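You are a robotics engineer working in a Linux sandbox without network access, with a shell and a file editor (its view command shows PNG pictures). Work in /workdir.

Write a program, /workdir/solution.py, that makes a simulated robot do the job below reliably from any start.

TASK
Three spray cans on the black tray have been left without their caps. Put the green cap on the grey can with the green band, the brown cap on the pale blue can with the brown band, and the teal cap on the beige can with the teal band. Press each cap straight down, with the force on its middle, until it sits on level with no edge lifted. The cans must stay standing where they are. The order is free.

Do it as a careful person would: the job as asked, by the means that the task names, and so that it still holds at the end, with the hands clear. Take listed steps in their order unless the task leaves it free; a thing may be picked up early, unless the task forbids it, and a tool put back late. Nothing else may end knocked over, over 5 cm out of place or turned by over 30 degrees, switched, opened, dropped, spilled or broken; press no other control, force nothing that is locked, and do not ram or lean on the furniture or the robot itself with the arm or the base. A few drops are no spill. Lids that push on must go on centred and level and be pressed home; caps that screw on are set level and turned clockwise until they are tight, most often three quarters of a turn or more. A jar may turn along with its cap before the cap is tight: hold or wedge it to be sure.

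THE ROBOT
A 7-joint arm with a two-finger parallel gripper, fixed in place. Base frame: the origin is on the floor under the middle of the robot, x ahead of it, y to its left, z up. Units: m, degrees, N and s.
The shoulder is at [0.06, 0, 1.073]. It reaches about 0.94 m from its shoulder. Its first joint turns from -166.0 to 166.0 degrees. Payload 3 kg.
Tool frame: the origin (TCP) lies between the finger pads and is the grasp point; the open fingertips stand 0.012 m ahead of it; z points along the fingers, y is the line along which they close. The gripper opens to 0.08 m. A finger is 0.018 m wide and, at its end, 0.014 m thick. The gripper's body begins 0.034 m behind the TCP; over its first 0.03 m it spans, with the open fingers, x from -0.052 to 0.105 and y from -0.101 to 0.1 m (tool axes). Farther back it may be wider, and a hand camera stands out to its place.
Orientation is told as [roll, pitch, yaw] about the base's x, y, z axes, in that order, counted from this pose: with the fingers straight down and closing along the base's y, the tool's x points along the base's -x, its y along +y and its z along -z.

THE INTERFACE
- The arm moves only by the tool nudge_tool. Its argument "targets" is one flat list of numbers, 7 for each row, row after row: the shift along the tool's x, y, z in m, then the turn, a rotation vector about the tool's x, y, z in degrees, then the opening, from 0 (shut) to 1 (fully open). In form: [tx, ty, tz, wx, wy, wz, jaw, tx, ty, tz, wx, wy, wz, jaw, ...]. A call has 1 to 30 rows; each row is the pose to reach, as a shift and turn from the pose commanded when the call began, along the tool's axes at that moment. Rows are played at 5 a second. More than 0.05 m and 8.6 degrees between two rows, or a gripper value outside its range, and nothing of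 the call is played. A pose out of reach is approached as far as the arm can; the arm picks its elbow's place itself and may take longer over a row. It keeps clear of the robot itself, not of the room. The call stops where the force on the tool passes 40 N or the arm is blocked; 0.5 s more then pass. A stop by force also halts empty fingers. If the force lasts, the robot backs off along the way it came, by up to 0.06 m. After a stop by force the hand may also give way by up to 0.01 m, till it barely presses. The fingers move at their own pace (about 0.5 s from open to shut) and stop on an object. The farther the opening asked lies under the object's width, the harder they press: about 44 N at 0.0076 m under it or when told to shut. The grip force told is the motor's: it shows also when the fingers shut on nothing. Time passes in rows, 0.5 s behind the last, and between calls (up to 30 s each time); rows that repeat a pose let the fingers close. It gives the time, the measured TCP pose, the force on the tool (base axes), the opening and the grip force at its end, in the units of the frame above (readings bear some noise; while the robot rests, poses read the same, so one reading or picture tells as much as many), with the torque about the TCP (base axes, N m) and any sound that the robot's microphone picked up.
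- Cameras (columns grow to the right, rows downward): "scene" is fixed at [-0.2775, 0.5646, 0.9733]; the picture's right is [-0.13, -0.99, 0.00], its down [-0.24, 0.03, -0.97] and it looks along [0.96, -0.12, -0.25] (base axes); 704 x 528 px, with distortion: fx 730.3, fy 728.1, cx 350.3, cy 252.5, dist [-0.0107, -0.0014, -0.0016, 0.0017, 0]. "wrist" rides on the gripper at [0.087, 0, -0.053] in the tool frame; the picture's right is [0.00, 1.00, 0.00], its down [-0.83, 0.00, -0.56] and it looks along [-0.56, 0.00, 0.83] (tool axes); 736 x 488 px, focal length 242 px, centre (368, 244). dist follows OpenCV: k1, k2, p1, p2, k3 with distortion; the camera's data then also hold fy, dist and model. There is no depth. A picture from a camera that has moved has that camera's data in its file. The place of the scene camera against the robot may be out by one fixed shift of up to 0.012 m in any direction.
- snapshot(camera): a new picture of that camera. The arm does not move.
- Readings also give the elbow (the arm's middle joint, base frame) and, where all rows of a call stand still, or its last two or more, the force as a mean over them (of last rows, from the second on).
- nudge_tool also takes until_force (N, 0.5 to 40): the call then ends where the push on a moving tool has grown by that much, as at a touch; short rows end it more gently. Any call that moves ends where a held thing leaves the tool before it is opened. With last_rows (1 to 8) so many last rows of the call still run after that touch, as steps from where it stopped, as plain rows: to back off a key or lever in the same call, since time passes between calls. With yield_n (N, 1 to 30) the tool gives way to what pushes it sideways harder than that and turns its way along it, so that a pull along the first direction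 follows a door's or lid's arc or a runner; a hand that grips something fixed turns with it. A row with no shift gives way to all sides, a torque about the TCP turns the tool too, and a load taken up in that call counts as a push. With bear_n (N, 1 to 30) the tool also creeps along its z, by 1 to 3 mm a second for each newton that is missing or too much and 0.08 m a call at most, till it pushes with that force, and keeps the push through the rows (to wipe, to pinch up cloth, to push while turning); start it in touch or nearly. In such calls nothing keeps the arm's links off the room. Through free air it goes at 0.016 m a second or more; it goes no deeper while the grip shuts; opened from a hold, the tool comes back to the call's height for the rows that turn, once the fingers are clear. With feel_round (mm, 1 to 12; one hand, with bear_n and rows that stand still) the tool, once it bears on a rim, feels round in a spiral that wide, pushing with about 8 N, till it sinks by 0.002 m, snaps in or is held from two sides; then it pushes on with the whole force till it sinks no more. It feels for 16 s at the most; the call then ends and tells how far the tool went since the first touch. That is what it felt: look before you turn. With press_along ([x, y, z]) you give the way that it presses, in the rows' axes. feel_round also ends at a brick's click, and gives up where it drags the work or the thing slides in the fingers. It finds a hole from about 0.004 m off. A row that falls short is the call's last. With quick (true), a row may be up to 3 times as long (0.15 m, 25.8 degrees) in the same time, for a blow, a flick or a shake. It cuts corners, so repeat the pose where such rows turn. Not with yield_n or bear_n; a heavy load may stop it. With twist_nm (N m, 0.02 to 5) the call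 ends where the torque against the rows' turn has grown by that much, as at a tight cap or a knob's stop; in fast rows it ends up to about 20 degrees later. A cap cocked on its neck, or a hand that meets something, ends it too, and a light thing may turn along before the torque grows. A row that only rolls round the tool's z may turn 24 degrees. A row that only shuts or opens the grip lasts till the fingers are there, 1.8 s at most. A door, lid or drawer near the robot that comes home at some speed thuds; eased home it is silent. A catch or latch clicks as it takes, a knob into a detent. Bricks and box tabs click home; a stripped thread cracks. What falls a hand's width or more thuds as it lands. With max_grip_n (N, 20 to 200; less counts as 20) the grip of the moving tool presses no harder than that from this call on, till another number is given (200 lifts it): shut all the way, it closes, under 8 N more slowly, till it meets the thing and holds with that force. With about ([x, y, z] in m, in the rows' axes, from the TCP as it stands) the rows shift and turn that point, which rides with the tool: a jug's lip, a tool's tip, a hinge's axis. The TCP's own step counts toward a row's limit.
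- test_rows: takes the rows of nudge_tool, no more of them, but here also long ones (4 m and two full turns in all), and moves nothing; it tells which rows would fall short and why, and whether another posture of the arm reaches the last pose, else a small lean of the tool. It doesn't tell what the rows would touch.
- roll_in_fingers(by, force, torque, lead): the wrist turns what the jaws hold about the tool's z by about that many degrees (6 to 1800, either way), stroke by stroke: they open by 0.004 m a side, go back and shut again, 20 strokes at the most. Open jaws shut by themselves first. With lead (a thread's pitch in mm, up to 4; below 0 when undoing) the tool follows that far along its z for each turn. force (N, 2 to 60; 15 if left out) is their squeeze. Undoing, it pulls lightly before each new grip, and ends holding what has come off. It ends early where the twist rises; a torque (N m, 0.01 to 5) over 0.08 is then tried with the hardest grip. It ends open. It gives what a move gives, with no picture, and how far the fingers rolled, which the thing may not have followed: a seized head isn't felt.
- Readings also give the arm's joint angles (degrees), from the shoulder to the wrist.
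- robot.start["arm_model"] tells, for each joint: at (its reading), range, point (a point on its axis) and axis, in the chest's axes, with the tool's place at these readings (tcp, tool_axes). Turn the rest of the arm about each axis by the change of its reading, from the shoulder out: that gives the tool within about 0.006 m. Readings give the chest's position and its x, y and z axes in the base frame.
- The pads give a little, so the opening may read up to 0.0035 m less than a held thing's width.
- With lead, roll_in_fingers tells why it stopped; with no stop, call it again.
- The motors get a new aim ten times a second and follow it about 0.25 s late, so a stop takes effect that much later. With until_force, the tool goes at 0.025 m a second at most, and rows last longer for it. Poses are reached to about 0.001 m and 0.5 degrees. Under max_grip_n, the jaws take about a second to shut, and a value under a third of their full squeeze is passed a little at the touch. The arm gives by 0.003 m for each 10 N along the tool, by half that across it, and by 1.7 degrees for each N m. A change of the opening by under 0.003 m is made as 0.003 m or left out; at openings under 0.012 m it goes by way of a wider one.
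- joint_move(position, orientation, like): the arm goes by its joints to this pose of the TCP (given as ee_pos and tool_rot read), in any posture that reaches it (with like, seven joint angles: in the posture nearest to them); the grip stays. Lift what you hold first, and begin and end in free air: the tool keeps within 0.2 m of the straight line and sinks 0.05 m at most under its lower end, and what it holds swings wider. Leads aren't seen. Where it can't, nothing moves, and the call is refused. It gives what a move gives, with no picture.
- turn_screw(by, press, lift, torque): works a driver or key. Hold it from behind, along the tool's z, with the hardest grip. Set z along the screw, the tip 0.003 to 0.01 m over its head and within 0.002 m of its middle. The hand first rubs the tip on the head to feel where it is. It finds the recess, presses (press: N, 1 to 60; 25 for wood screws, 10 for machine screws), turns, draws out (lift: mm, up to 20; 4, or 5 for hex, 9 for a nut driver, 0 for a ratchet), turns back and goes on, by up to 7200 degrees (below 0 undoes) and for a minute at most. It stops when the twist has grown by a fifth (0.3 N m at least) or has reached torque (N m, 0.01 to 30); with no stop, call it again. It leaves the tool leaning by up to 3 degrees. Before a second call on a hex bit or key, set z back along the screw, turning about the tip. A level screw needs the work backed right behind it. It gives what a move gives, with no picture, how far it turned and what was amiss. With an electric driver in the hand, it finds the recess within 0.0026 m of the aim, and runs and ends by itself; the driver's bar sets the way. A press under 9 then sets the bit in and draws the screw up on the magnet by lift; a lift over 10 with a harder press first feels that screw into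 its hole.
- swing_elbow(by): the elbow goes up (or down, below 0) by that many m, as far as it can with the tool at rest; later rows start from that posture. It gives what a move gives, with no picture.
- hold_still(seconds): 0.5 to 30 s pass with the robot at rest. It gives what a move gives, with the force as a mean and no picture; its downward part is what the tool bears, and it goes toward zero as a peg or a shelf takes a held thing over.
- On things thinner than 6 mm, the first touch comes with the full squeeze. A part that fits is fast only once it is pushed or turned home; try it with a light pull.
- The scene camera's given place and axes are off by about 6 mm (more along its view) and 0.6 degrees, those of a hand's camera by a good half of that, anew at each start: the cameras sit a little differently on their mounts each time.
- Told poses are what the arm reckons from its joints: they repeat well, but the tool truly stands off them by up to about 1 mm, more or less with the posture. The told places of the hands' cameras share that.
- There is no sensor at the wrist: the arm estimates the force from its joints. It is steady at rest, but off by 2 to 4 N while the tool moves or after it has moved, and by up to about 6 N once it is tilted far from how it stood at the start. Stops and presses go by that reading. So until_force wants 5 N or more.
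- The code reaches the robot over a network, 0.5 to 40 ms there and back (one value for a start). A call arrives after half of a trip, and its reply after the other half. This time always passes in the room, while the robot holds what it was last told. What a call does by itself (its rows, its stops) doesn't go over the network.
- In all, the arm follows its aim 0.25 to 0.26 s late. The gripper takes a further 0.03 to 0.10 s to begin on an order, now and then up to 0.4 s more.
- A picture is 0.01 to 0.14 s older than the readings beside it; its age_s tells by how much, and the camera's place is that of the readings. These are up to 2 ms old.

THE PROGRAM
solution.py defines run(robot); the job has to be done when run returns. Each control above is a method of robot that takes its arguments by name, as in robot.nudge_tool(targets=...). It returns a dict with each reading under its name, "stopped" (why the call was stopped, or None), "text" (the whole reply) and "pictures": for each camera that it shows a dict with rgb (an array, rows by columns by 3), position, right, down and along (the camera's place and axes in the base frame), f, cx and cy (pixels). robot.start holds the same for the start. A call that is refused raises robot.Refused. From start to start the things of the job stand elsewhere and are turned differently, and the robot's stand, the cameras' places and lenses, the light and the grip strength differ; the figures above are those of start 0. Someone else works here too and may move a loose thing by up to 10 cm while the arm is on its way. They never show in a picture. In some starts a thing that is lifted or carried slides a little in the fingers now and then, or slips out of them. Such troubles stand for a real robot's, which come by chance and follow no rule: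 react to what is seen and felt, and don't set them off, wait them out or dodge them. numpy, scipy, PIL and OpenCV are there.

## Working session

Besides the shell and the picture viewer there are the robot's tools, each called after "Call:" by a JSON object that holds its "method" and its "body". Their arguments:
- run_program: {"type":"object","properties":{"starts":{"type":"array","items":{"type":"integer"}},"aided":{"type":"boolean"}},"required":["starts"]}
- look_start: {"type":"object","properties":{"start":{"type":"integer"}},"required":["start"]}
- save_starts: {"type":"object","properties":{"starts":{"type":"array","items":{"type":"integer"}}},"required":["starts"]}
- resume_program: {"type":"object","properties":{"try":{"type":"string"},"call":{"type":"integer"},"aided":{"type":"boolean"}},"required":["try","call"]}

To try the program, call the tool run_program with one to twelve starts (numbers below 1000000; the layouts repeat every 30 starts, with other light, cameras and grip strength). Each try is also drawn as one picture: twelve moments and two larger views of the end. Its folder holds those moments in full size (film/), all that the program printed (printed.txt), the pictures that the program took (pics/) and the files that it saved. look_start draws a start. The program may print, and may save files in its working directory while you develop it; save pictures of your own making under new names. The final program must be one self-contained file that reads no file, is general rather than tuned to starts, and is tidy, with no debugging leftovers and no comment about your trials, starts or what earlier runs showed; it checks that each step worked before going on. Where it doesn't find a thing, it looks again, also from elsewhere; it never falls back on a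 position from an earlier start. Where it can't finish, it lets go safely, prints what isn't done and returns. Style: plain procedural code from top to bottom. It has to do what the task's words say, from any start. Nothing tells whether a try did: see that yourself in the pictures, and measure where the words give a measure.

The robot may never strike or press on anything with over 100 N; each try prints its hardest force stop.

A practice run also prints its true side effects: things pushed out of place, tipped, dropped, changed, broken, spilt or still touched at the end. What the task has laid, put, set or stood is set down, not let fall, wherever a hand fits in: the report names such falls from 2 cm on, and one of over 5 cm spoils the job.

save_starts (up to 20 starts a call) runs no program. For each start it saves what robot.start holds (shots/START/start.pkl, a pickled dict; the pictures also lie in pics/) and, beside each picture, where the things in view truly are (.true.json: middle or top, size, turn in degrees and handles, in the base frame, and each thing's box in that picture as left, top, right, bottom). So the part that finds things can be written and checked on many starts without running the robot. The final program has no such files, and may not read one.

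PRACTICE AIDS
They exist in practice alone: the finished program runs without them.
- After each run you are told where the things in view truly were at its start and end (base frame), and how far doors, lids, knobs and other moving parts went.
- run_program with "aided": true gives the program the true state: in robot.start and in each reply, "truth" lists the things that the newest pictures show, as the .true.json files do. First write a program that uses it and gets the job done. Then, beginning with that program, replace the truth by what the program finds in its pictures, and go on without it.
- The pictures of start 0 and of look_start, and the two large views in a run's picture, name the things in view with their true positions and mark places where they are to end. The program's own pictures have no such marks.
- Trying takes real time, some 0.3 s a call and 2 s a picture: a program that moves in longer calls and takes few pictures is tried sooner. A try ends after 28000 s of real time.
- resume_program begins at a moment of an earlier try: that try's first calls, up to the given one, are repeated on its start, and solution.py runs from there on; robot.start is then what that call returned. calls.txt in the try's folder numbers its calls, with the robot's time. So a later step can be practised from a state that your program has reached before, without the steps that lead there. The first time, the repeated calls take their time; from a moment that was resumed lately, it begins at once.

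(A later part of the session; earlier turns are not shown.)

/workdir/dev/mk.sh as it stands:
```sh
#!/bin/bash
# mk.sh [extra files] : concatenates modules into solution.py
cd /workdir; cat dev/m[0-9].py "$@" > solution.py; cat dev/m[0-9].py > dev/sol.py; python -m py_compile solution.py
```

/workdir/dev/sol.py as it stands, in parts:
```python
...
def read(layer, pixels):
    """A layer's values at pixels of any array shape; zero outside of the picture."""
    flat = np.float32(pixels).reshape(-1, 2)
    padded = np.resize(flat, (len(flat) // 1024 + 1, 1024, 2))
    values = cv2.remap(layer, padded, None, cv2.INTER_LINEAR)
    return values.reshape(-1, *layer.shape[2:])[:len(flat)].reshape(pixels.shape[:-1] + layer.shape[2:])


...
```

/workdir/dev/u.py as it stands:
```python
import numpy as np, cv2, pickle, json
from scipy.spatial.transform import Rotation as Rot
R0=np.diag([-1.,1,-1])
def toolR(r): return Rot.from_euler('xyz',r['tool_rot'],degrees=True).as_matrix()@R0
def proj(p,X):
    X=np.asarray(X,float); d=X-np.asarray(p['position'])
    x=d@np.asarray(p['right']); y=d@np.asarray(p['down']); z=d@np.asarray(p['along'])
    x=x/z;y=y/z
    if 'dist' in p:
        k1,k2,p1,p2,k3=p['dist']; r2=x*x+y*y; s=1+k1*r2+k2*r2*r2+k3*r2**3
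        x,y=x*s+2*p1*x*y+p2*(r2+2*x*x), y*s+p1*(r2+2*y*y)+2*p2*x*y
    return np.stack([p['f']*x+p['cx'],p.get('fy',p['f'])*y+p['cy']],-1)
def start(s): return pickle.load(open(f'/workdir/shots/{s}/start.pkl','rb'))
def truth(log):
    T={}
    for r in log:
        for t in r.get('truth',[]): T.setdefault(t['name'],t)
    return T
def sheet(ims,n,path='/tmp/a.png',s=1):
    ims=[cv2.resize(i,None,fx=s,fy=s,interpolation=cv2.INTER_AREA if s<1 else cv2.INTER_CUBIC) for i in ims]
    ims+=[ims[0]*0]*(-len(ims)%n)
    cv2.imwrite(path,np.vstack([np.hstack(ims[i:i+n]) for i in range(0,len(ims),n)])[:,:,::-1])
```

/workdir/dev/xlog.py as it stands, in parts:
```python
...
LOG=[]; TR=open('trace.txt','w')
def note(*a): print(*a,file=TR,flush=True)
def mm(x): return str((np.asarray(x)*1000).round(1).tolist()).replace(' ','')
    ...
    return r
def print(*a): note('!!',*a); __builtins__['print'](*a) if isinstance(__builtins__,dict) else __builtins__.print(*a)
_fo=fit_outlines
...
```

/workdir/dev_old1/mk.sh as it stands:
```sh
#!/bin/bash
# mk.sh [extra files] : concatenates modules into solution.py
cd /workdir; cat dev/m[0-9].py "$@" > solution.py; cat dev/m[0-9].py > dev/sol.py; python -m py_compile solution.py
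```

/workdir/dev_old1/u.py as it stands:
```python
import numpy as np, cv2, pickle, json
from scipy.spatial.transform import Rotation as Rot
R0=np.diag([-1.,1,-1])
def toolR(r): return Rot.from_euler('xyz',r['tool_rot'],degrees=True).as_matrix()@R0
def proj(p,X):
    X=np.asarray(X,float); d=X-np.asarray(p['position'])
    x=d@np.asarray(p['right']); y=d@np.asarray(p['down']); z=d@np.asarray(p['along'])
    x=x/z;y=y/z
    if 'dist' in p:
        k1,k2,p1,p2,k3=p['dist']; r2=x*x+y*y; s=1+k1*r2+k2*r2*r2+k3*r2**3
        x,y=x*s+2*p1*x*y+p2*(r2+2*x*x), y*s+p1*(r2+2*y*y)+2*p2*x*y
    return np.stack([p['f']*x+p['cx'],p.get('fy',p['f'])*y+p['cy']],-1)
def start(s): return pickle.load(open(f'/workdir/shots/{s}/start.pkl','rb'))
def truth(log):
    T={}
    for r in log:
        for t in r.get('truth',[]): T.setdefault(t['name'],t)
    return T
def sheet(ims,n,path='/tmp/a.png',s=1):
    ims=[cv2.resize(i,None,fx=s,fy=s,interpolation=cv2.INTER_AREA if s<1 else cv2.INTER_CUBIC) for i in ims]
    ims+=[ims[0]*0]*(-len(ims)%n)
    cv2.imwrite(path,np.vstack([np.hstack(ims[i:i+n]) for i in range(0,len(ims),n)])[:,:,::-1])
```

```bash
cd /workdir; cat dev/m7.py
```

```text
# ---------------------------------------------------------------- surveying

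def must(stopped):
    """A move that was to run to its end."""
    if stopped:
        raise Trouble(stopped)


def safe_height():
    return tray.floor + TALLEST + 0.065


def rise():
    """Go straight up till hand and cap are above all things on the tray."""
    missing = safe_height() - pose_now()[2]
    if missing > 0.005:
        must(shift(missing * UP, step=0.03))


def view_from(back, left, yaw, pitch, height):
    """Look with the camera over a place, which is told from the tray's middle along its axes."""
    angles = (bearing(tray.middle) + yaw, pitch, 0)
    place = tray.middle + (back, left, 0) @ tray_axes() - tool_axes(angles) @ LENS_PLACE
    must(move(within_reach(np.r_[place[:2], height], angles)))
    return hide_held_cap(look())


def search_tray():
    """Look round from high up till the tray is found roughly; returns the views of it."""
    must(shift(max(SEARCH_HEIGHT - pose_now()[2], 0) * UP, step=0.03))
    for bearings in ((50, 15), (-20, -55), (85, 120)):
        views = []
        for angle in bearings:
            must(move(np.r_[(ARM_ROOT + 0.45 * heading(angle))[:2], SEARCH_HEIGHT, angle, 5, 0]))
            views.append(look())
        if find_tray(views) > 0.12:
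            views += [view_from(*spot, SEARCH_HEIGHT - 0.04) for spot in HIGH_VIEWS]
            if find_tray(views) > 0.2:
                return views
    tray.middle = None
    raise Trouble("the black tray was not found")


def seat_of(name):
    """The middle of a cap that rests on its can."""
    return scene.cans[name] + (tray.floor + SHOULDER[name] + REST + CAP_HEIGHT[name] / 2) * UP


def survey():
    """Look at the tray from all round and renew all that is known of the things on it."""
    first = scene.room is None
    jitter = np.r_[random.uniform(-0.025, 0.025, 2), random.uniform(-10, 10), 0] * (not first)
    if first:
        views = search_tray()
    else:
        rise()
        views = [view_from(*spot + jitter, safe_height() + 0.15) for spot in HIGH_VIEWS]
    views += [view_from(*spot + jitter, safe_height()) for spot in LOW_VIEWS]
    rim = (rim_outline, None, tray.middle)
    if first:
        fit_outlines(views, [rim], calibrate=True, windows=(14, 8, 4))

    scene.caps, scene.cans, scene.loose, things = {}, {}, set(), [rim]
    for name in NAMES:
        place, score = best_place(can_score(views, name), RADIUS[name])
        if score < 0.25:
            continue
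        scene.cans[name] = place
        things.append((can_outline, name, place))
        if name in scene.done or (scene.held and scene.held.name == name):
            continue
        place, score = best_place(cap_score(views, name), RADIUS[name])
        if vote(views, [name, "lit"], seat_of(name) + ring(0.01, CAP_HEIGHT[name] / 3)).mean() > 0.7:
            scene.loose.add(name)
        elif score > 0.5:
            scene.caps[name] = SimpleNamespace(middle=place, axis=UP)
            things.append((cap_outline, name, place))
    if not scene.cans:
        raise Trouble("no can was found")
    fit_outlines(views, things, calibrate=first, windows=(6, 3, 2))
    for name, cap in scene.caps.items():
        cap.middle[2] = tray.floor + CAP_HEIGHT[name] / 2
    scene.room = room_around(map_heights(views))


def checked_look():
    """A new view, in which no known cap or can may be missing from its place."""
    view = look()
    clear = hide_held_cap(SimpleNamespace(**vars(view)))
    things = [(f"{name} cap", name, cap.middle + ring(0.5 * RADIUS[name], 0.012)) for name, cap in scene.caps.items()]
    things += [(f"can for the {name} cap", name, place + ring(0.6 * RADIUS[name], tray.floor + SHOULDER[name] - 0.02))
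               for name, place in scene.cans.items()]
    for label, name, points in things:
        pixels = project(view, points)
        seen = read(clear.open, pixels) > 0.99
        bare = (read(view.lit, pixels) < 0.3) & (read(getattr(view, name), pixels) < 0.5)
        if seen.mean() > 0.5 and bare[seen].mean() > 0.4:
            raise Trouble(f"the {label} is no longer in its place")
    return view


# ---------------------------------------------------------------- taking a cap

def hover(pose):
    """Go over all things to above a pose, into the posture from which the arm comes down into it."""
    top = shifted(pose[None], max(safe_height() - pose[2], 0) * UP, parts=10)[0]
    rise()
    must(move(top))
    if abs(pose_now()[6] - top[6]) > 2:
        arm.reading = arm.robot.joint_move(position=top[:3].tolist(), orientation=top[5:2:-1].tolist(),
                                           like=joint_angles(top).tolist())
        must(arm.reading["stopped"])


def find_loose_cap(view, name):
    """Measure anew a cap that stands near its known place; returns how far it is from there."""
    cap = scene.caps[name]
    middle, _, quality = fit_cap([view], name, cap.middle, cap.axis, np.eye(3), (0.025, 0.025, 0), (0, 0, 0))
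    if quality < 0.22:
        raise Trouble(f"the {name} cap is not where it was expected")
    way, cap.middle = middle - cap.middle, middle
    return np.linalg.norm(way)


def approach(step, stop):
    """Come down, with checks on the way, to a height above a step's pose; returns the rest of the way."""
    name = step.name
    hover(step.pose)
    set_jaws(step.opening)
    for height in (0.13, stop):
        if pose_now()[2] > step.pose[2] + height:
            checked_look()
            must(move(step.pose + height * np.eye(7)[2], until_force=8))
    view = checked_look()
    if find_loose_cap(view, name) > 0.006:
        raise Trouble(f"the {name} cap has moved")
    rest = step.pose[:3] + scene.caps[name].middle - step.middle - view.place
    poses = shifted(np.r_[view.place, step.pose[3:6], pose_now()[6]][None], rest, parts=2)
    if step.way is not None:
        poses = np.vstack([poses, shifted(poses, step.way, parts=4)])
    others = {other: cap for other, cap in scene.caps.items() if other != name}
    room = clearance(room_with(others, scene.done | scene.loose), poses, step.opening).min()
    if room < LEAST_ROOM - 0.002:
        raise Trouble(f"there is too little room at the {name} cap")
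    return rest


def drag(step):
    """Slide a cap over the tray with a fingertip on its top."""
    must(shift(approach(step, 0.03) + 0.007 * UP, until_force=8))
    if not shift(-0.014 * UP, step=0.002, until_force=5):
        raise Trouble(f"the finger did not meet the {step.name} cap")
    must(shift(-0.002 * UP))
    stopped = shift(step.way, step=0.004, until_force=10)
    must(shift(0.04 * UP) or stopped)
    scene.caps[step.name].middle = scene.caps[step.name].middle + step.way
    find_loose_cap(look(), step.name)


def pick(step):
    """Grip a cap and lift it."""
    name = step.name
    must(shift(approach(step, 0.04), step=0.005, until_force=8))
    set_jaws(0, max_grip_n=20)
    if abs(arm.reading["gripper_width"] - 2 * RADIUS[name]) > 0.006:
        set_jaws(step.opening)
        raise Trouble(f"the jaws did not close on the {name} cap")
    axes = tool_axes(step.pose[3:6])
    del scene.caps[name]
    scene.held = SimpleNamespace(name=name, middle=(step.middle - step.pose[:3]) @ axes * (1, 0, 1),
                                 axis=unit(step.axis @ axes * (1, 0, 1)))
    arm.snapped = False
    rise()


def measure_held_cap():
    """Look at how the cap sits in the hand; returns the view."""
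    held, view = scene.held, checked_look()
    if arm.reading["gripper_width"] < RADIUS[held.name]:
        raise Trouble(f"the {held.name} cap has left the hand")
    for reach, turn in ((0.012, 20), (0.03, 80)):
        middle, axis, quality = fit_cap([view], held.name, view.place + view.axes @ (held.middle * (1, 0, 1)),
                                        view.axes @ held.axis, view.axes, (reach, 0.002, reach), (0, turn, 0))
        if quality > 0.57:
            break
    if quality < 0.45:
        raise Trouble(f"the {held.name} cap is not seen well in the hand")
    held.middle, held.axis = (middle - view.place) @ view.axes, axis @ view.axes
    return view


# ---------------------------------------------------------------- putting a cap on

def roomiest(poses, opening, capped):
    """Of some poses, one with room enough, little lean and a yaw near the present one."""
    rooms = clearance(room_with(scene.caps, capped), poses, opening)
    best = np.argmin(risk(rooms - 0.004) + 0.002 * abs(poses[:, 3] - pose_now()[3]) + 0.1 * abs(poses[:, 4]))
    if rooms[best] < LEAST_ROOM:
        raise Trouble("there is no room over the can")
    return poses[best]


def setting_pose():
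    """The pose in which the held cap rests level on its can."""
    held = scene.held
    yaws = pose_now()[3] + np.arange(0, 360, 5)
    axes = tool_axes(np.c_[yaws, np.full(len(yaws), np.degrees(np.arctan2(held.axis[0], -held.axis[2]))), 0 * yaws])
    return roomiest(make_poses(seat_of(held.name) - axes @ held.middle, axes), 2 * RADIUS[held.name] + GRIP_PLAY,
                    scene.done | scene.loose)


def confirm_can(view, name):
    """Check that a can's outline is where it should be."""
    place = scene.cans[name].copy()
    share = fit_outlines([hide_held_cap(view)], [(can_outline, name, place)], windows=(12, 4, 2))[0]
    if share > 0.2 and np.linalg.norm(place - scene.cans[name]) > 0.006:
        raise Trouble(f"the can for the {name} cap has moved")


def set_on_can():
    """Carry the held cap over its can, lower it till it rests there and let go."""
    name = scene.held.name
    measure_held_cap()
    hover(setting_pose())
    confirm_can(measure_held_cap(), name)
    for _ in range(4):
        pose = setting_pose()
        if abs(pose[3] - pose_now()[3]) > 3:
            hover(pose)
        must(move(pose + 0.045 * np.eye(7)[2], step=0.015))
        view = measure_held_cap()
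        rest = seat_of(name) - view.place - view.axes @ scene.held.middle
        if np.linalg.norm(rest[:2]) < 0.005 and (view.axes @ scene.held.axis)[2] > np.cos(np.radians(4)):
            break
    else:
        raise Trouble(f"the {name} cap does not stay put in the hand")
    must(shift(rest * (1, 1, 0)))
    stopped = shift((rest[2] - 0.001) * UP, step=0.004, until_force=5)
    if stopped and pose_now()[2] > view.place[2] + rest[2] + 0.008:
        raise Trouble(f"the {name} cap did not reach its seat")
    set_jaws(2 * RADIUS[name] + GRIP_PLAY)
    scene.held = None
    scene.loose.add(name)
    must(shift(0.045 * UP))


def find_cap_on_can(name):
    """Measure a cap that sits on its can; returns it, whether it is level and centred, and the view."""
    view = checked_look()
    middle, axis, quality = fit_cap([view], name, seat_of(name), UP, np.eye(3), (0.018, 0.018, 0.01), (35, 35, 0))
    if quality < 0.45:
        raise Trouble(f"the {name} cap is not seen on its can")
    level = axis[2] > np.cos(np.radians(7)) and np.linalg.norm((middle - seat_of(name))[:2]) < 0.005
    return SimpleNamespace(middle=middle, axis=axis), level, view


def push_home():
    """From a touch, press down in small steps till the snap, and let off again the same way."""
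    touch, way, beyond = pose_now()[:3], np.zeros(3), 0
    for _ in range(30):
        step = -0.0015 * UP - 0.4 * (pose_now()[:3] - touch) * (1, 1, 0)
        if shift(step):
            return
        way, beyond = way + step, beyond + arm.snapped
        if beyond > 2 or arm.reading["force"][2] > 36:
            break
    must(shift(-way, step=0.004))


def press(name):
    """Press a cap home with the shut fingertips on the middle of its top, or note that it sits askew."""
    top = seat_of(name) + CAP_HEIGHT[name] / 2 * UP
    yaws, leans = np.meshgrid(pose_now()[3] - bearing(top) + np.arange(0, 360, 10), np.arange(-18, 19, 6))
    values = np.c_[yaws.ravel(), leans.ravel(), np.zeros((yaws.size, 3))]
    pose = roomiest(touch_poses(top, values), 0, scene.done | scene.loose - {name})
    if abs(pose[3] - pose_now()[3]) > 3 or np.linalg.norm((pose - pose_now())[:2]) > 0.03:
        hover(pose)
    must(move(pose + 0.04 * np.eye(7)[2], step=0.015))
    cap, level, view = find_cap_on_can(name)
    if not level:
        scene.loose.remove(name)
        scene.caps[name] = cap
        return
    set_jaws(0)
    must(shift(pose[:3] + (cap.middle - seat_of(name)) * (0.5, 0.5, 0) + 0.01 * UP - view.place, until_force=8))
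    if not shift(-0.018 * UP, step=0.002, until_force=5):
        raise Trouble(f"the fingers did not meet the {name} cap")
    push_home()
    must(shift(0.04 * UP))
    set_jaws(FULL_OPENING)
    if not (arm.snapped and find_cap_on_can(name)[1]):
        raise Trouble(f"the {name} cap did not go home")
    scene.loose.remove(name)
    scene.done.add(name)


# ---------------------------------------------------------------- the job

def work():
    """Put on all caps that the last survey found."""
    plan = []
    for _ in range(40):
        if scene.held:
            if scene.held.name not in scene.cans:
                raise Trouble(f"the can for the {scene.held.name} cap was not found")
            set_on_can()
        elif scene.loose:
            press(min(scene.loose))
        elif scene.caps:
            if not plan or set(scene.caps) != {step.name for step in plan} or np.linalg.norm(
                    scene.caps[plan[0].name].middle - plan[0].middle) > 0.004:
                plan = plan_steps()
            if not plan:
                raise Trouble("no cap can be reached")
            step = plan.pop(0)
            (pick if step.way is None else drag)(step)
        else:
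            return


def back_off():
    """Rise from wherever a step ended, and find out whether the hand still holds its cap."""
    for _ in range(3):
        if tray.middle is not None and pose_now()[2] < safe_height() - 0.005:
            shift((safe_height() - pose_now()[2]) * UP)
    if arm.reading["gripper_width"] < 0.03:
        scene.held = None
    if not scene.held:
        set_jaws(FULL_OPENING)


def run(robot):
    arm.robot, arm.reading = robot, robot.start
    for _ in range(7):
        try:
            survey()
            work()
        except (Trouble, robot.Refused) as trouble:
            print("Looking again:", trouble)
        back_off()
        if len(scene.done) == len(NAMES):
            return
    for name in NAMES:
        if name not in scene.done:
            print(f"Not done: the {name} cap is not pressed onto its can.")
```

```bash
cd /workdir; python - <<'E'
s=open('dev/xlog.py').read()
s=s.replace("def note(*a): print(*a,file=TR,flush=True)","import builtins\ndef note(*a): TR.write(' '.join(map(str,a))+'\\n'); TR.flush()")
s=s.replace("""def print(*a): note('!!',*a); __builtins__['print'](*a) if isinstance(__builtins__,dict) else __builtins__.print(*a)""","def print(*a): note('!!',*a); builtins.print(*a)")
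open('dev/xlog.py','w').write(s)
E
dev/mk.sh dev/xlog.py
```

```text
(no output)
```

Call:
{"method": "run_program", "body": {"starts": [32,38], "aided": true}}

```text
start 32: the program ran to its end; ended at 270 s after 180 calls; force stops 0; side effects: none; picture: runs/014_start32/film.png
truly, at the start (base frame, m): foot spray can middle [0.314, 0.643, 0.649], turned 65.0 degrees; sheen spray can middle [0.446, 0.45, 0.644], turned 37.0 degrees; dry shampoo can middle [0.376, 0.566, 0.643], turned -120.0 degrees; foot spray can button middle [0.314, 0.643, 0.74], slid to -0.0 (shut 0.0, open 0.003); dry shampoo can button middle [0.376, 0.566, 0.727], slid to -0.0 (shut 0.0, open 0.003)
truly, at the end (base frame, m): foot spray can middle [0.314, 0.643, 0.649], turned 65.0 degrees; sheen spray can middle [0.446, 0.45, 0.644], turned 36.0 degrees; dry shampoo can middle [0.376, 0.566, 0.643], turned -120.0 degrees; sheen spray can cap middle [0.446, 0.45, 0.735], turned 46.0 degrees; dry shampoo can cap middle [0.376, 0.566, 0.729], turned 79.0 degrees; foot spray can cap middle [0.314, 0.643, 0.745], turned 45.0 degrees; foam cleanser bottle pump middle [0.552, 0.686, 0.731], slid to -0.0 (shut 0.0, open 0.014); body oil spray spray button middle [0.617, 0.686, 0.764], slid to -0.0 (shut 0.0, open 0.005); sun lotion bottle flip lid middle [0.514, 0.729, 0.747], turned to -0.0 degrees (shut 0.0, open 150.0); leave-in spray spray button middle [0.664, 0.659, 0.759], slid to -0.0 (shut 0.0, open 0.005); setting spray can cap middle [0.47, 0.761, 0.719], turned 5.0 degrees; toothbrush middle [0.339, 0.716, 0.664], turned 85.0 degrees; foam cleanser bottle middle [0.555, 0.686, 0.634], turned -85.0 degrees; sun lotion bottle middle [0.514, 0.729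, 0.654], turned -5.0 degrees; body oil spray middle [0.617, 0.686, 0.658], turned 35.0 degrees; leave-in spray middle [0.664, 0.659, 0.656], turned -115.0 degrees
truly, parts that move: foot spray can button slides from 0 (shut) to 3 (open) mm: -0 at the start, -0 to -0 on the way, -0 at the end; dry shampoo can button slides from 0 (shut) to 3 (open) mm: -0 at the start, -0 to -0 on the way, -0 at the end; sheen spray can button slides from 0 (shut) to 3 (open) mm: -0 at the start, -0 to -0 on the way, -0 at the end; sun lotion bottle flip lid turns from 0 (shut) to 150 (open) degrees: -0 at the start, -0 to -0 on the way, -0 at the end; face mist bottle spray button slides from 0 (shut) to 5 (open) mm: -0 at the start, -0 to -0 on the way, -0 at the end; foam cleanser bottle pump slides from 0 (shut) to 14 (open) mm: -0 at the start, -0 to -0 on the way, -0 at the end; body oil spray spray button slides from 0 (shut) to 5 (open) mm: -0 at the start, -0 to -0 on the way, -0 at the end; leave-in spray spray button slides from 0 (shut) to 5 (open) mm: -0 at the start, -0 to -0 on the way, -0 at the end
Looking again: there is too little room at the brown cap

start 38: the program ran to its end; ended at 320 s after 208 calls; force stops 0; side effects: none; picture: runs/014_start38/film.png
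truly, at the start (base frame, m): foot spray can middle [0.677, 0.283, 0.649], turned 20.0 degrees; sheen spray can middle [0.643, 0.045, 0.644], turned 39.0 degrees; dry shampoo can middle [0.673, 0.2, 0.643], turned 138.0 degrees; sheen spray can button middle [0.643, 0.045, 0.73], slid to -0.0 (shut 0.0, open 0.003); dry shampoo can button middle [0.673, 0.2, 0.727], slid to -0.0 (shut 0.0, open 0.003); foot spray can button middle [0.677, 0.283, 0.74], slid to -0.0 (shut 0.0, open 0.003); toothbrush middle [0.714, 0.314, 0.664], turned -33.0 degrees; toothbrush middle [0.701, 0.345, 0.664], turned -105.0 degrees; toothbrush middle [0.746, 0.316, 0.664], turned 40.0 degrees; dental floss box middle [0.603, 0.332, 0.583], turned 2.0 degrees; toothbrush middle [0.726, 0.366, 0.664], turned -176.0 degrees
truly, at the end (base frame, m): foot spray can middle [0.677, 0.283, 0.649], turned 20.0 degrees; sheen spray can middle [0.643, 0.045, 0.645], turned 39.0 degrees; dry shampoo can middle [0.673, 0.2, 0.643], turned 138.0 degrees; sheen spray can cap middle [0.643, 0.045, 0.735], turned 0.0 degrees; dry shampoo can cap middle [0.673, 0.2, 0.729], turned 129.0 degrees; foot spray can cap middle [0.677, 0.283, 0.745], turned 12.0 degrees; foam cleanser bottle pump middle [0.875, 0.145, 0.731], slid to -0.0 (shut 0.0, open 0.014); body oil spray spray button middle [0.921, 0.099, 0.764], slid to -0.0 (shut 0.0, open 0.005); sun lotion bottle flip lid middle [0.879, 0.202, 0.747], turned to -0.0 degrees (shut 0.0, open 150.0); leave-in spray spray button middle [0.936, 0.047, 0.759], slid to -0.0 (shut 0.0, open 0.005); setting spray can cap middle [0.87, 0.256, 0.719], turned -40.0 degrees; foam cleanser bottle middle [0.877, 0.143, 0.634], turned -130.0 degrees; toothbrush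 middle [0.746, 0.316, 0.664], turned 40.0 degrees; body oil spray middle [0.921, 0.099, 0.658], turned -10.0 degrees; sun lotion bottle middle [0.879, 0.202, 0.654], turned -50.0 degrees; leave-in spray middle [0.936, 0.047, 0.656], turned -160.0 degrees
truly, parts that move: sheen spray can button slides from 0 (shut) to 3 (open) mm: -0 at the start, -0 to -0 on the way, -0 at the end; dry shampoo can button slides from 0 (shut) to 3 (open) mm: -0 at the start, -0 to -0 on the way, -0 at the end; foot spray can button slides from 0 (shut) to 3 (open) mm: -0 at the start, -0 to -0 on the way, -0 at the end; sun lotion bottle flip lid turns from 0 (shut) to 150 (open) degrees: -0 at the start, -0 to -0 on the way, -0 at the end; face mist bottle spray button slides from 0 (shut) to 5 (open) mm: -0 at the start, -0 to -0 on the way, -0 at the end; foam cleanser bottle pump slides from 0 (shut) to 14 (open) mm: -0 at the start, -0 to -0 on the way, -0 at the end; body oil spray spray button slides from 0 (shut) to 5 (open) mm: -0 at the start, -0 to -0 on the way, -0 at the end; leave-in spray spray button slides from 0 (shut) to 5 (open) mm: -0 at the start, -0 to -0 on the way, -0 at the end
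Looking again: the green cap did not reach its seat
Looking again: there is too little room at the brown cap
```

```bash
cd /workdir; cut -c1-200 runs/014_start32/trace.txt | grep -v '^  look' | sed -n 12,200p
```

```text
  play 10 [516.2,508.7,839.8] F[1.7,0.2,3.5] w0.0801  
  play 8 [455.8,523.5,839.0] F[0.4,-0.1,1.3] w0.0801  
  play 7 [382.6,526.6,841.1] F[-0.3,0.3,2.7] w0.0801  
  play 11 [395.4,612.9,839.6] F[0.7,-0.8,0.9] w0.0801  
  fit_outlines [0.49] [4.3,4.0,0.0]
  best_place 0.57
  best_place 0.81
  best_place 0.74
  best_place 0.90
  best_place 0.71
  best_place 0.89
  fit_outlines [0.49 0.81 0.79 0.8  0.87 0.88 0.9 ] [-0.4,1.9,0.0]
  survey floor 0.5661 cam [0.6,-2.2,-3.6,-0.6,5.3,-0.7] caps {'green': '[522.4,620.9,592.1]', 'brown': '[588.4,567.3,592.1]', 'teal': '[462.5,575.2,588.6]'} cans {'green': '[313.3,642.1]', 'brown': '[
  plan_steps green  r11 [41, -25, 0, -73]; teal  r12 [-4, 0, 0, 14]; brown  r6 [-112, 22, 2, 85]
pick green  r11 [41, -25, 0, -73]
  play 1 [395.0,612.3,850.6] F[-1.1,0.4,0.2] w0.0801  
  play 19 [522.8,619.7,850.8] F[0.3,-0.9,0.2] w0.0801  
  play 3 [521.8,619.8,851.3] F[0.2,0.1,2.8] w0.0619  
  play 4 [522.8,619.0,738.8] F[1.3,0.6,3.2] w0.0619  
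  play 3 [522.7,619.5,647.9] F[0.5,0.6,3.4] w0.0619  
  fit_cap green d[0.9,1.4,0.0] tilt0.0 q0.72 | err [0.3,0.3,0.1] tilt 0.0 true 0
  room [9.5] q7 [-72.5] stretch [0.698]
  play 8 [523.3,622.2,609.0] F[1.4,1.5,3.2] w0.0619  
  play 3 [523.1,622.0,608.7] F[0.9,1.7,2.9] w0.0525  
  play 9 [522.5,621.5,851.2] F[0.9,1.8,1.8] w0.0525  
set_on_can green
  fit_cap green d[-0.8,0.5,1.9] tilt3.7 q0.71 | err [0.2,1.8,-1.8] tilt 3.8 true 0
  play 6 [312.8,638.2,851.2] F[3.1,-1.0,0.9] w0.0525  
  fit_cap green d[0.0,0.0,0.0] tilt0.0 q0.73 | err [0.7,2.4,-1.2] tilt 0.4 true 4
  fit_outlines [0.89] [0.5,1.4,0.0]
  play 3 [313.5,638.3,809.5] F[0.6,0.0,2.3] w0.0525  
  fit_cap green d[0.9,0.2,-1.9] tilt3.6 q0.73 | err [-0.7,-0.3,-0.4] tilt 3.4 true 4
  play 1 [313.4,640.5,809.4] F[0.6,-0.7,3.1] w0.0525  
  play 12 [313.3,640.2,763.9] F[0.1,-0.5,3.4] w0.0525 stopped in row 12: the force on the tool changed by as much as was ask 
  play 3 [313.3,640.2,763.9] F[0.2,-0.2,2.7] w0.0624  
  play 3 [313.3,640.5,808.4] F[-0.2,-0.7,1.0] w0.0624  
press green
  play 4 [313.5,641.4,824.2] F[-1.5,0.5,0.7] w0.0624  
  fit_cap green d[-0.2,1.0,0.3] tilt0.0 q0.77 | err [-0.9,0.1,0.4] tilt 0.0 true 0
  play 3 [313.5,642.3,824.2] F[-0.9,-0.3,1.3] w0.0000  
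  play 2 [313.3,643.7,794.5] F[0.2,1.0,2.2] w0.0000  
  play 10 [313.8,644.5,785.1] F[-0.9,-0.4,1.4] w0.0000 stopped in row 7: the force on the tool changed by as much as was aske 
  play 1 [314.3,643.9,784.9] F[-1.5,0.4,3.8] w0.0000  
  play 1 [314.2,644.6,784.9] F[-1.4,-0.9,8.3] w0.0000  
  play 1 [313.8,644.9,784.9] F[-0.8,-1.3,9.6] w0.0000  
  play 1 [314.0,644.9,784.8] F[-1.3,-1.3,13.2] w0.0000  
  play 1 [314.1,645.1,784.7] F[-1.4,-1.6,14.9] w0.0000  
  play 1 [313.9,645.0,784.6] F[-0.6,-0.6,17.7] w0.0000  
  play 1 [314.3,645.2,784.7] F[-0.4,-1.7,18.4] w0.0000  
  play 1 [314.2,645.2,784.6] F[-0.4,-1.5,19.6] w0.0000  
  play 1 [314.0,645.1,783.6] F[-0.8,-2.1,21.8] w0.0000  ['heard: snap']
  play 1 [314.0,645.3,783.6] F[-0.9,-2.1,23.3] w0.0000  
  play 1 [314.3,645.2,783.5] F[-1.3,-1.7,26.7] w0.0000  
  play 5 [313.9,643.4,784.3] F[0.3,-0.2,1.4] w0.0000  
  play 3 [313.8,643.3,824.8] F[-0.5,1.1,1.0] w0.0000  
  play 3 [313.9,643.4,824.9] F[-0.5,1.2,1.3] w0.0798  
  fit_cap green d[0.2,0.4,-0.0] tilt0.6 q0.75 | err [-0.5,-0.5,1.1] tilt 0.6 true 0
pick teal  r12 [-4, 0, 0, 14]
  play 1 [313.3,643.5,850.9] F[-0.4,0.8,2.5] w0.0798  
  play 6 [462.4,575.9,852.2] F[0.5,0.7,1.9] w0.0798  
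  play 3 [462.5,575.5,850.7] F[-0.6,1.1,1.3] w0.0556  
  play 4 [462.2,575.6,731.2] F[-0.3,1.8,3.3] w0.0556  
  play 3 [461.9,575.1,640.9] F[-0.6,0.7,2.2] w0.0556  
  fit_cap teal d[0.8,0.5,0.0] tilt0.0 q0.72 | err [0.2,-0.3,0.6] tilt 0.0 true 0
  room [12.4] q7 [14.5] stretch [0.6695]
  play 9 [463.3,576.1,600.8] F[0.1,1.4,2.3] w0.0556  
  play 3 [463.6,576.6,602.0] F[0.6,0.8,2.8] w0.0465  
  play 9 [463.5,576.2,850.2] F[0.0,0.8,-0.9] w0.0463  
set_on_can teal
  fit_cap teal d[-0.3,-0.1,1.3] tilt0.3 q0.63 | err [-0.5,-0.2,-0.7] tilt 0.4 true 0
  play 5 [375.9,564.5,851.6] F[1.0,0.8,1.6] w0.0463  
  fit_cap teal d[0.1,0.0,0.0] tilt0.0 q0.63 | err [-0.7,0.5,0.1] tilt 0.1 true 0
  fit_outlines [0.98] [-0.1,0.3,0.0]
  play 5 [375.7,565.0,788.8] F[1.3,0.3,2.3] w0.0463  
  fit_cap teal d[-0.0,-0.0,-0.1] tilt0.0 q0.66 | err [-0.5,-0.4,-0.2] tilt 0.1 true 0
  play 1 [375.3,565.8,788.5] F[-0.7,-0.4,1.9] w0.0463  
  play 12 [375.7,565.7,743.7] F[0.0,0.8,3.4] w0.0463 stopped in row 12: the force on the tool changed by as much as was ask 
  play 3 [375.7,565.6,743.7] F[0.0,0.8,3.3] w0.0564  
  play 3 [375.4,565.8,788.3] F[0.5,0.6,1.3] w0.0564  
press teal
  play 2 [376.2,564.2,804.0] F[0.0,0.3,1.2] w0.0564  
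  fit_cap teal d[0.0,0.5,0.2] tilt0.0 q0.79 | err [-0.2,-0.4,-0.2] tilt 0.0 true 0
  play 3 [376.3,564.8,804.1] F[0.5,0.6,0.8] w0.0000  
  play 2 [375.7,566.4,774.1] F[-0.6,1.2,3.7] w0.0000  
  play 9 [376.0,567.5,765.1] F[0.1,-0.1,3.8] w0.0000 stopped in row 8: the force on the tool changed by as much as was aske 
  play 1 [375.7,567.0,765.0] F[0.8,0.7,5.1] w0.0000  
  play 1 [376.1,567.5,764.9] F[-0.3,0.0,7.0] w0.0000  
  play 1 [376.9,567.8,764.5] F[-1.4,0.4,8.7] w0.0000  
  play 1 [376.9,567.9,764.4] F[-1.2,0.3,12.1] w0.0000  
  play 1 [376.5,567.8,764.3] F[-0.5,0.3,12.4] w0.0000  
  play 1 [376.2,567.9,763.6] F[-1.7,-0.6,16.3] w0.0000  ['heard: snap']
  play 1 [376.2,568.0,763.6] F[-1.4,-0.7,18.0] w0.0000  
  play 1 [376.4,567.8,763.5] F[-1.6,-0.1,21.6] w0.0000  
  play 4 [375.8,566.4,764.3] F[0.2,1.0,2.1] w0.0000  
  play 2 [376.0,566.6,804.7] F[0.1,-0.7,0.0] w0.0000  
  play 3 [375.9,566.8,804.8] F[0.2,-0.5,0.3] w0.0798  
  fit_cap teal d[0.1,0.2,0.0] tilt0.4 q0.79 | err [-0.1,-0.7,0.6] tilt 0.4 true 0
pick brown  r6 [-112, 22, 2, 85]
  play 2 [376.5,566.6,851.5] F[-0.1,0.9,2.5] w0.0798  
  play 23 [587.8,569.8,849.9] F[-2.7,-0.2,2.4] w0.0798  
  play 3 [587.5,568.8,850.6] F[0.2,-0.1,0.7] w0.0650  
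  play 4 [587.9,569.2,739.8] F[0.0,-0.1,2.0] w0.0650  
  play 3 [587.2,569.1,651.1] F[-0.1,1.2,3.1] w0.0650  
  fit_cap brown d[1.0,0.1,0.0] tilt0.0 q0.71 | err [-0.6,-0.7,0.1] tilt 0.0 true 0
  room [-20.0] q7 [82.] stretch [0.7173]
!! Looking again: there is too little room at the brown cap
back_off 
  play 10 [586.7,568.5,850.9] F[-1.3,0.6,1.4] w0.0650  
  play 3 [586.7,568.6,851.0] F[-1.4,0.6,1.4] w0.0798  
  play 11 [368.2,615.8,999.9] F[1.7,-1.3,2.1] w0.0798  
  play 18 [501.4,513.9,1002.4] F[-1.4,0.9,0.6] w0.0798  
  play 16 [479.6,630.7,1000.6] F[1.6,0.4,2.6] w0.0798  
  play 5 [424.3,655.7,852.2] F[0.7,0.7,3.0] w0.0798  
  play 4 [532.1,625.7,850.3] F[-0.3,0.0,2.2] w0.0798  
  play 4 [591.8,556.5,850.7] F[-1.5,1.8,1.6] w0.0798  
  play 10 [514.5,522.6,852.0] F[0.0,1.7,1.9] w0.0798  
  play 8 [449.8,538.9,851.5] F[0.2,0.8,1.8] w0.0798  
  play 7 [375.0,550.6,851.2] F[0.6,-1.1,2.0] w0.0798  
  play 11 [396.1,639.9,850.2] F[0.0,-1.1,1.7] w0.0798  
  best_place 0.38
  best_place 0.61
  best_place 0.91
  best_place 0.25
  fit_outlines [0.53 0.46 0.73 0.86 0.58] [0.1,6.5,0.0]
  survey floor 0.5661 cam [0.6,-2.2,-3.6,-0.6,5.3,-0.7] caps {'brown': '[588.5,567.5,592.1]'} cans {'green': '[313.5,642.4]', 'brown': '[445.7,450.2]', 'teal': '[375.9,565.3]'} loose set()
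  plan_steps brown  r9 [-109, 19, 3, 88]
pick brown  r9 [-109, 19, 3, 88]
  play 9 [587.5,568.9,851.5] F[-0.3,0.9,3.1] w0.0798  
  play 3 [587.4,569.4,851.2] F[0.7,-0.7,2.1] w0.0655  
  play 4 [587.4,569.5,740.0] F[1.9,0.2,2.6] w0.0655  
  play 3 [587.0,569.3,648.5] F[0.6,0.9,4.4] w0.0655  
  fit_cap brown d[1.2,0.0,0.0] tilt0.0 q0.71 | err [-0.3,-0.5,0.1] tilt 0.0 true 0
  room [4.7] q7 [85.7] stretch [0.7171]
  play 8 [588.5,570.2,609.7] F[0.5,1.4,2.9] w0.0655  
  play 3 [588.1,570.5,609.6] F[0.8,1.3,2.4] w0.0580  
  play 9 [588.4,570.2,850.9] F[0.7,1.2,1.1] w0.0580  
set_on_can brown
  fit_cap brown d[-0.2,-0.1,0.4] tilt0.4 q0.67 | err [-0.1,-0.6,0.4] tilt 2.5 true 0
  play 6 [444.6,452.5,850.7] F[0.2,2.7,2.7] w0.0580  
  fit_cap brown d[-0.4,-0.0,0.2] tilt0.4 q0.67 | err [0.2,-0.6,-0.5] tilt 0.3 true 2
  fit_outlines [0.3] [0.3,-0.1,0.0]
  play 4 [444.3,453.0,798.9] F[0.3,0.1,2.6] w0.0580  
  fit_cap brown d[-0.0,-0.0,0.0] tilt0.0 q0.67 | err [0.3,-0.1,-0.2] tilt 0.3 true 3
  play 1 [444.4,452.9,799.1] F[0.4,0.1,2.9] w0.0580  
  play 12 [445.3,453.2,754.4] F[0.6,-0.4,2.1] w0.0580 stopped in row 12: the force on the tool changed by as much as was ask 
  play 3 [444.5,452.9,754.6] F[1.6,0.8,1.4] w0.0650  
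  play 3 [444.6,452.7,798.7] F[0.9,1.0,1.0] w0.0650  
press brown
  play 2 [444.1,452.5,851.3] F[0.9,1.8,1.5] w0.0650  
  play 6 [446.1,450.4,851.1] F[-1.2,-0.3,2.6] w0.0650  
  play 3 [446.6,450.2,814.0] F[0.0,-0.3,3.1] w0.0650  
  fit_cap brown d[-0.4,-0.4,-0.1] tilt0.6 q0.62 | err [0.4,-0.2,0.0] tilt 0.6 true 0
  play 3 [446.4,450.0,814.0] F[0.1,-0.4,2.8] w0.0000  
  play 2 [445.9,450.8,784.4] F[-0.4,0.3,1.4] w0.0000  
  play 10 [446.2,451.1,774.9] F[-1.2,-0.3,4.1] w0.0000 stopped in row 7: the force on the tool changed by as much as was aske 
  play 1 [446.1,451.1,774.8] F[-0.1,-1.4,6.7] w0.0000  
  play 1 [446.3,451.4,774.7] F[-0.9,-1.0,8.9] w0.0000  
  play 1 [446.0,451.2,774.7] F[-1.0,-0.9,10.2] w0.0000  
  play 1 [446.6,451.4,774.5] F[-2.1,-0.6,13.9] w0.0000  
  play 1 [446.8,451.5,774.6] F[-1.8,-0.7,15.8] w0.0000  
  play 1 [446.6,451.2,773.5] F[-1.0,-0.9,20.2] w0.0000  ['heard: snap']
  play 1 [446.6,451.1,773.5] F[0.2,-1.4,20.8] w0.0000  
  play 1 [446.9,451.6,773.5] F[-2.0,-2.4,25.4] w0.0000  
  play 4 [445.7,450.6,774.6] F[-0.7,-0.7,4.1] w0.0000  
  play 2 [445.5,450.4,815.3] F[-0.2,1.4,1.2] w0.0000  
  play 3 [445.6,450.5,815.2] F[-0.1,1.6,1.4] w0.0801  
  fit_cap brown d[-0.3,-0.5,-0.1] tilt0.7 q0.62 | err [-0.6,-0.3,0.9] tilt 0.7 true 0
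back_off 
  play 2 [445.2,450.1,850.6] F[-1.5,1.6,2.0] w0.0801  
  play 3 [445.4,450.2,850.5] F[-1.4,1.6,2.4] w0.0801  
cpu 25.670874577
```

```bash
cd /workdir; cat > dev/tr.sh <<'E'
#!/bin/bash
# condensed trace
cut -c1-${2:-220} $1/trace.txt | grep -v '^  look\|best_place' | awk '/^  play/ && !/stopped|heard/ {next} {print}' | sed 's/: the force on the tool changed by as much as was.*//'
E
chmod +x dev/tr.sh; dev/tr.sh runs/014_start38; grep -n -B12 -A3 'did not reach' runs/014_start38/trace.txt | cut -c1-200
```

```text
  find_tray 0.27 floor 0.585
  find_tray 0.34 floor 0.570
  fit_outlines [0.51] [1.3,1.6,0.0]
  fit_outlines [0.5  0.76 0.74 0.74 0.85 0.87 0.84] [0.9,1.4,0.0]
  survey floor 0.5683 cam [-0.1,-1.6,-2.7,-1.6,6.5,3.5] caps {'green': '[810.1,119.9,594.3]', 'brown': '[819.1,35.4,594.3]', 'teal': '[735.3,130.0,590.8]'} cans {'green': '[676.9,282.9]', 'brown': '[643.9,45.4]', 'teal':
  plan_steps green  r11 [42, -26, 0, -75]; teal  r14 [96, 0, 0, -85]; brown  r7 [-110, 24, 0, 79]
pick green  r11 [42, -26, 0, -75]
  fit_cap green d[0.3,-0.6,0.0] tilt0.0 q0.74 | err [0.4,-0.7,2.3] tilt 0.0 true 0
  room [10.9] q7 [-75.1] stretch [0.6832]
set_on_can green
  fit_cap green d[-0.5,0.1,1.4] tilt2.3 q0.75 | err [0.4,0.4,1.6] tilt 2.1 true 0
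  fit_cap green d[0.0,-0.0,0.0] tilt0.0 q0.78 | err [0.4,0.2,1.4] tilt 0.1 true 2
  fit_outlines [0.87] [-0.5,-1.5,0.0]
  fit_cap green d[0.1,0.0,-0.1] tilt0.0 q0.78 | err [0.4,-0.3,1.1] tilt 0.5 true 3
  play 12 [674.4,281.1,795.4] F[0.2,-1.6,-0.7] w0.0518 stopped in row 6
!! Looking again: the green cap did not reach its seat
back_off 
  fit_outlines [0.51 0.68 0.68 0.81] [0.2,-0.6,0.0]
  survey floor 0.5683 cam [-0.1,-1.6,-2.7,-1.6,6.5,3.5] caps {'brown': '[819.0,35.4,594.3]'} cans {'green': '[677.0,283.1]', 'brown': '[643.6,45.0]'} loose set()
set_on_can green
  fit_cap green d[-1.0,-0.5,-0.7] tilt9.2 q0.72 | err [0.7,-0.1,2.1] tilt 33.6 true 34
  fit_cap green d[-0.4,-0.3,0.1] tilt0.1 q0.73 | err [-0.2,0.0,1.9] tilt 0.1 true 1
  fit_outlines [0.92] [0.2,-1.2,0.0]
  fit_cap green d[0.1,-0.4,-0.1] tilt0.1 q0.73 | err [0.4,-0.4,2.0] tilt 0.2 true 1
press green
  fit_cap green d[0.7,-0.1,0.4] tilt0.1 q0.79 | err [0.8,0.0,2.7] tilt 0.1 true 0
  play 9 [677.7,283.2,785.2] F[0.9,-1.1,-0.6] w0.0000 stopped in row 8
  play 1 [678.2,283.5,783.7] F[-1.7,-1.3,13.9] w0.0000  ['heard: snap']
  fit_cap green d[0.7,-0.4,0.0] tilt0.4 q0.77 | err [0.7,-0.3,3.4] tilt 0.4 true 0
  plan_steps brown  r5 [-108, 28, 0, 73]
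pick brown  r5 [-108, 28, 0, 73]
  fit_cap brown d[-0.2,-0.8,0.0] tilt0.0 q0.72 | err [-0.2,-0.4,2.3] tilt 0.0 true 0
  room [-20.0] q7 [71.] stretch [0.7073]
!! Looking again: there is too little room at the brown cap
back_off 
  fit_outlines [0.5  0.47 0.72 0.88 0.84 0.86] [0.8,1.1,0.0]
  survey floor 0.5683 cam [-0.1,-1.6,-2.7,-1.6,6.5,3.5] caps {'brown': '[819.4,35.1,594.3]', 'teal': '[735.6,129.8,590.8]'} cans {'green': '[677.4,283.6]', 'brown': '[643.8,45.0]', 'teal': '[673.8,200.5]'} loose set()
  plan_steps teal  r13 [-2, 0, 0, 12]; brown  r6 [-114, 25, 0, 82]
pick teal  r13 [-2, 0, 0, 12]
  fit_cap teal d[0.2,0.0,0.0] tilt0.0 q0.77 | err [0.8,-0.2,2.8] tilt 0.0 true 0
  room [13.6] q7 [12.6] stretch [0.6551]
set_on_can teal
  fit_cap teal d[1.1,-0.2,-0.3] tilt0.7 q0.66 | err [1.3,-0.5,2.1] tilt 0.5 true 0
  fit_cap teal d[-0.1,-0.1,-0.1] tilt0.1 q0.60 | err [0.6,0.9,2.0] tilt 0.3 true 0
  fit_outlines [0.92] [0.5,-0.1,0.0]
  fit_cap teal d[0.0,-0.1,-0.1] tilt0.4 q0.62 | err [0.8,0.2,2.0] tilt 0.5 true 1
  play 12 [673.0,200.5,744.4] F[-0.3,-0.2,0.5] w0.0458 stopped in row 12
press teal
  fit_cap teal d[-0.2,0.2,0.2] tilt0.3 q0.76 | err [0.6,0.7,2.1] tilt 0.3 true 0
  play 10 [673.5,200.9,764.9] F[-0.5,-1.4,-0.6] w0.0000 stopped in row 8
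  play 1 [674.1,201.0,763.5] F[-1.8,-3.1,22.4] w0.0000  ['heard: snap']
  fit_cap teal d[0.4,-0.1,-0.1] tilt0.4 q0.77 | err [1.1,0.4,2.7] tilt 0.4 true 0
pick brown  r6 [-114, 25, 0, 82]
  fit_cap brown d[-0.5,-0.5,0.0] tilt0.0 q0.73 | err [-0.1,-0.4,2.3] tilt 0.0 true 0
  room [5.3] q7 [79.8] stretch [0.7036]
set_on_can brown
  fit_cap brown d[-0.3,-0.1,0.4] tilt0.4 q0.68 | err [-0.0,-0.9,1.6] tilt 0.3 true 0
  fit_cap brown d[-0.0,-0.0,-0.1] tilt0.0 q0.70 | err [0.1,-0.8,1.3] tilt 0.1 true 0
  fit_outlines [0.] [0.0,0.0,0.0]
  fit_cap brown d[-0.1,0.0,-0.0] tilt0.1 q0.69 | err [0.5,-0.9,1.7] tilt 0.1 true 0
  play 12 [644.9,48.8,758.3] F[-0.2,-0.9,0.4] w0.0574 stopped in row 12
press brown
  fit_cap brown d[-0.3,0.7,-0.2] tilt0.5 q0.62 | err [0.5,-0.3,1.2] tilt 0.5 true 0
  play 10 [642.8,44.8,775.2] F[1.2,-0.7,-1.1] w0.0000 stopped in row 8
  play 1 [643.7,44.9,773.9] F[-0.7,-0.9,14.7] w0.0000  ['heard: snap']
  fit_cap brown d[-0.5,1.0,-0.2] tilt0.6 q0.61 | err [0.3,0.9,3.1] tilt 0.6 true 0
back_off 
cpu 34.811141448
51-set_on_can green
52-  look 15
53-  fit_cap green d[-0.5,0.1,1.4] tilt2.3 q0.75 | err [0.4,0.4,1.6] tilt 2.1 true 0
54-  play 7 [675.2,281.5,853.6] F[0.0,-0.9,0.8] w0.0522  
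55-  look 16
56-  fit_cap green d[0.0,-0.0,0.0] tilt0.0 q0.78 | err [0.4,0.2,1.4] tilt 0.1 true 2
57-  fit_outlines [0.87] [-0.5,-1.5,0.0]
58-  play 3 [674.8,280.5,811.1] F[-0.4,-0.3,-0.2] w0.0522  
59-  look 17
60-  fit_cap green d[0.1,0.0,-0.1] tilt0.0 q0.78 | err [0.4,-0.3,1.1] tilt 0.5 true 3
61-  play 1 [674.7,280.5,810.8] F[-0.3,-0.3,-0.6] w0.0522  
62-  play 12 [674.4,281.1,795.4] F[0.2,-1.6,-0.7] w0.0518 stopped in row 6: the force on the tool changed by as much as was aske 
63:!! Looking again: the green cap did not reach its seat
64-back_off 
65-  play 3 [673.7,280.9,852.7] F[0.4,-1.2,-0.6] w0.0518  
66-  play 19 [671.9,195.5,1004.8] F[0.9,-1.2,-1.0] w0.0518  
```

```bash
cd /workdir; cat dev/v.py; python dev/v.py runs/014_start38 16,17,18,19
```

```text
import sys; sys.path.insert(0,'dev')
from u import *
L=pickle.load(open(sys.argv[1]+'/log.pkl','rb'))
idx=[int(a) for a in sys.argv[2].split(',')]
sheet([L[i][1]['pictures']['wrist']['rgb'] for i in idx],2,s=float(sys.argv[3]) if len(sys.argv)>3 else 1)
for i in idx: print(i,L[i][0]['ee_pos'],L[i][0]['tool_rot'],[ (k,L[i][0][k]) for k in L[i][0] if 'joint' in k or 'elbow' in k])
16 [0.6749, 0.2812, 0.8533] [0.1, -27.7, 41.6] [('joint angles', [11.3, 34.2, 14.6, 116.3, 14.7, 4.3, -34.5]), ('elbow', [0.2949, 0.068, 1.2891])]
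17 [0.6748, 0.2805, 0.8111] [-0.2, -28.3, 41.7] [('joint angles', [10.4, 40.1, 15.6, 114.9, 14.2, -0.6, -35.8]), ('elbow', [0.316, 0.07, 1.2631]), ("joints allow a turn about the tool's z of", [190.0, -240.0])]
18 [0.6719, 0.1955, 1.0048] [0.2, 20.2, -45.8] [('joint angles', [28.8, 27.2, -19.4, 91.0, 26.3, 76.4, 47.1]), ('elbow', [0.261, 0.079, 1.318]), ("joints allow a turn about the tool's z of", [80.0, -270.0])]
19 [0.7041, 0.0337, 1.0031] [-0.2, 20.3, 83.5] [('joint angles', [18.2, 23.5, -11.8, 97.2, -16.6, 65.3, -68.6]), ('elbow', [0.2559, 0.047, 1.3301]), ("joints allow a turn about the tool's z of", [230.0, -140.0])]
```

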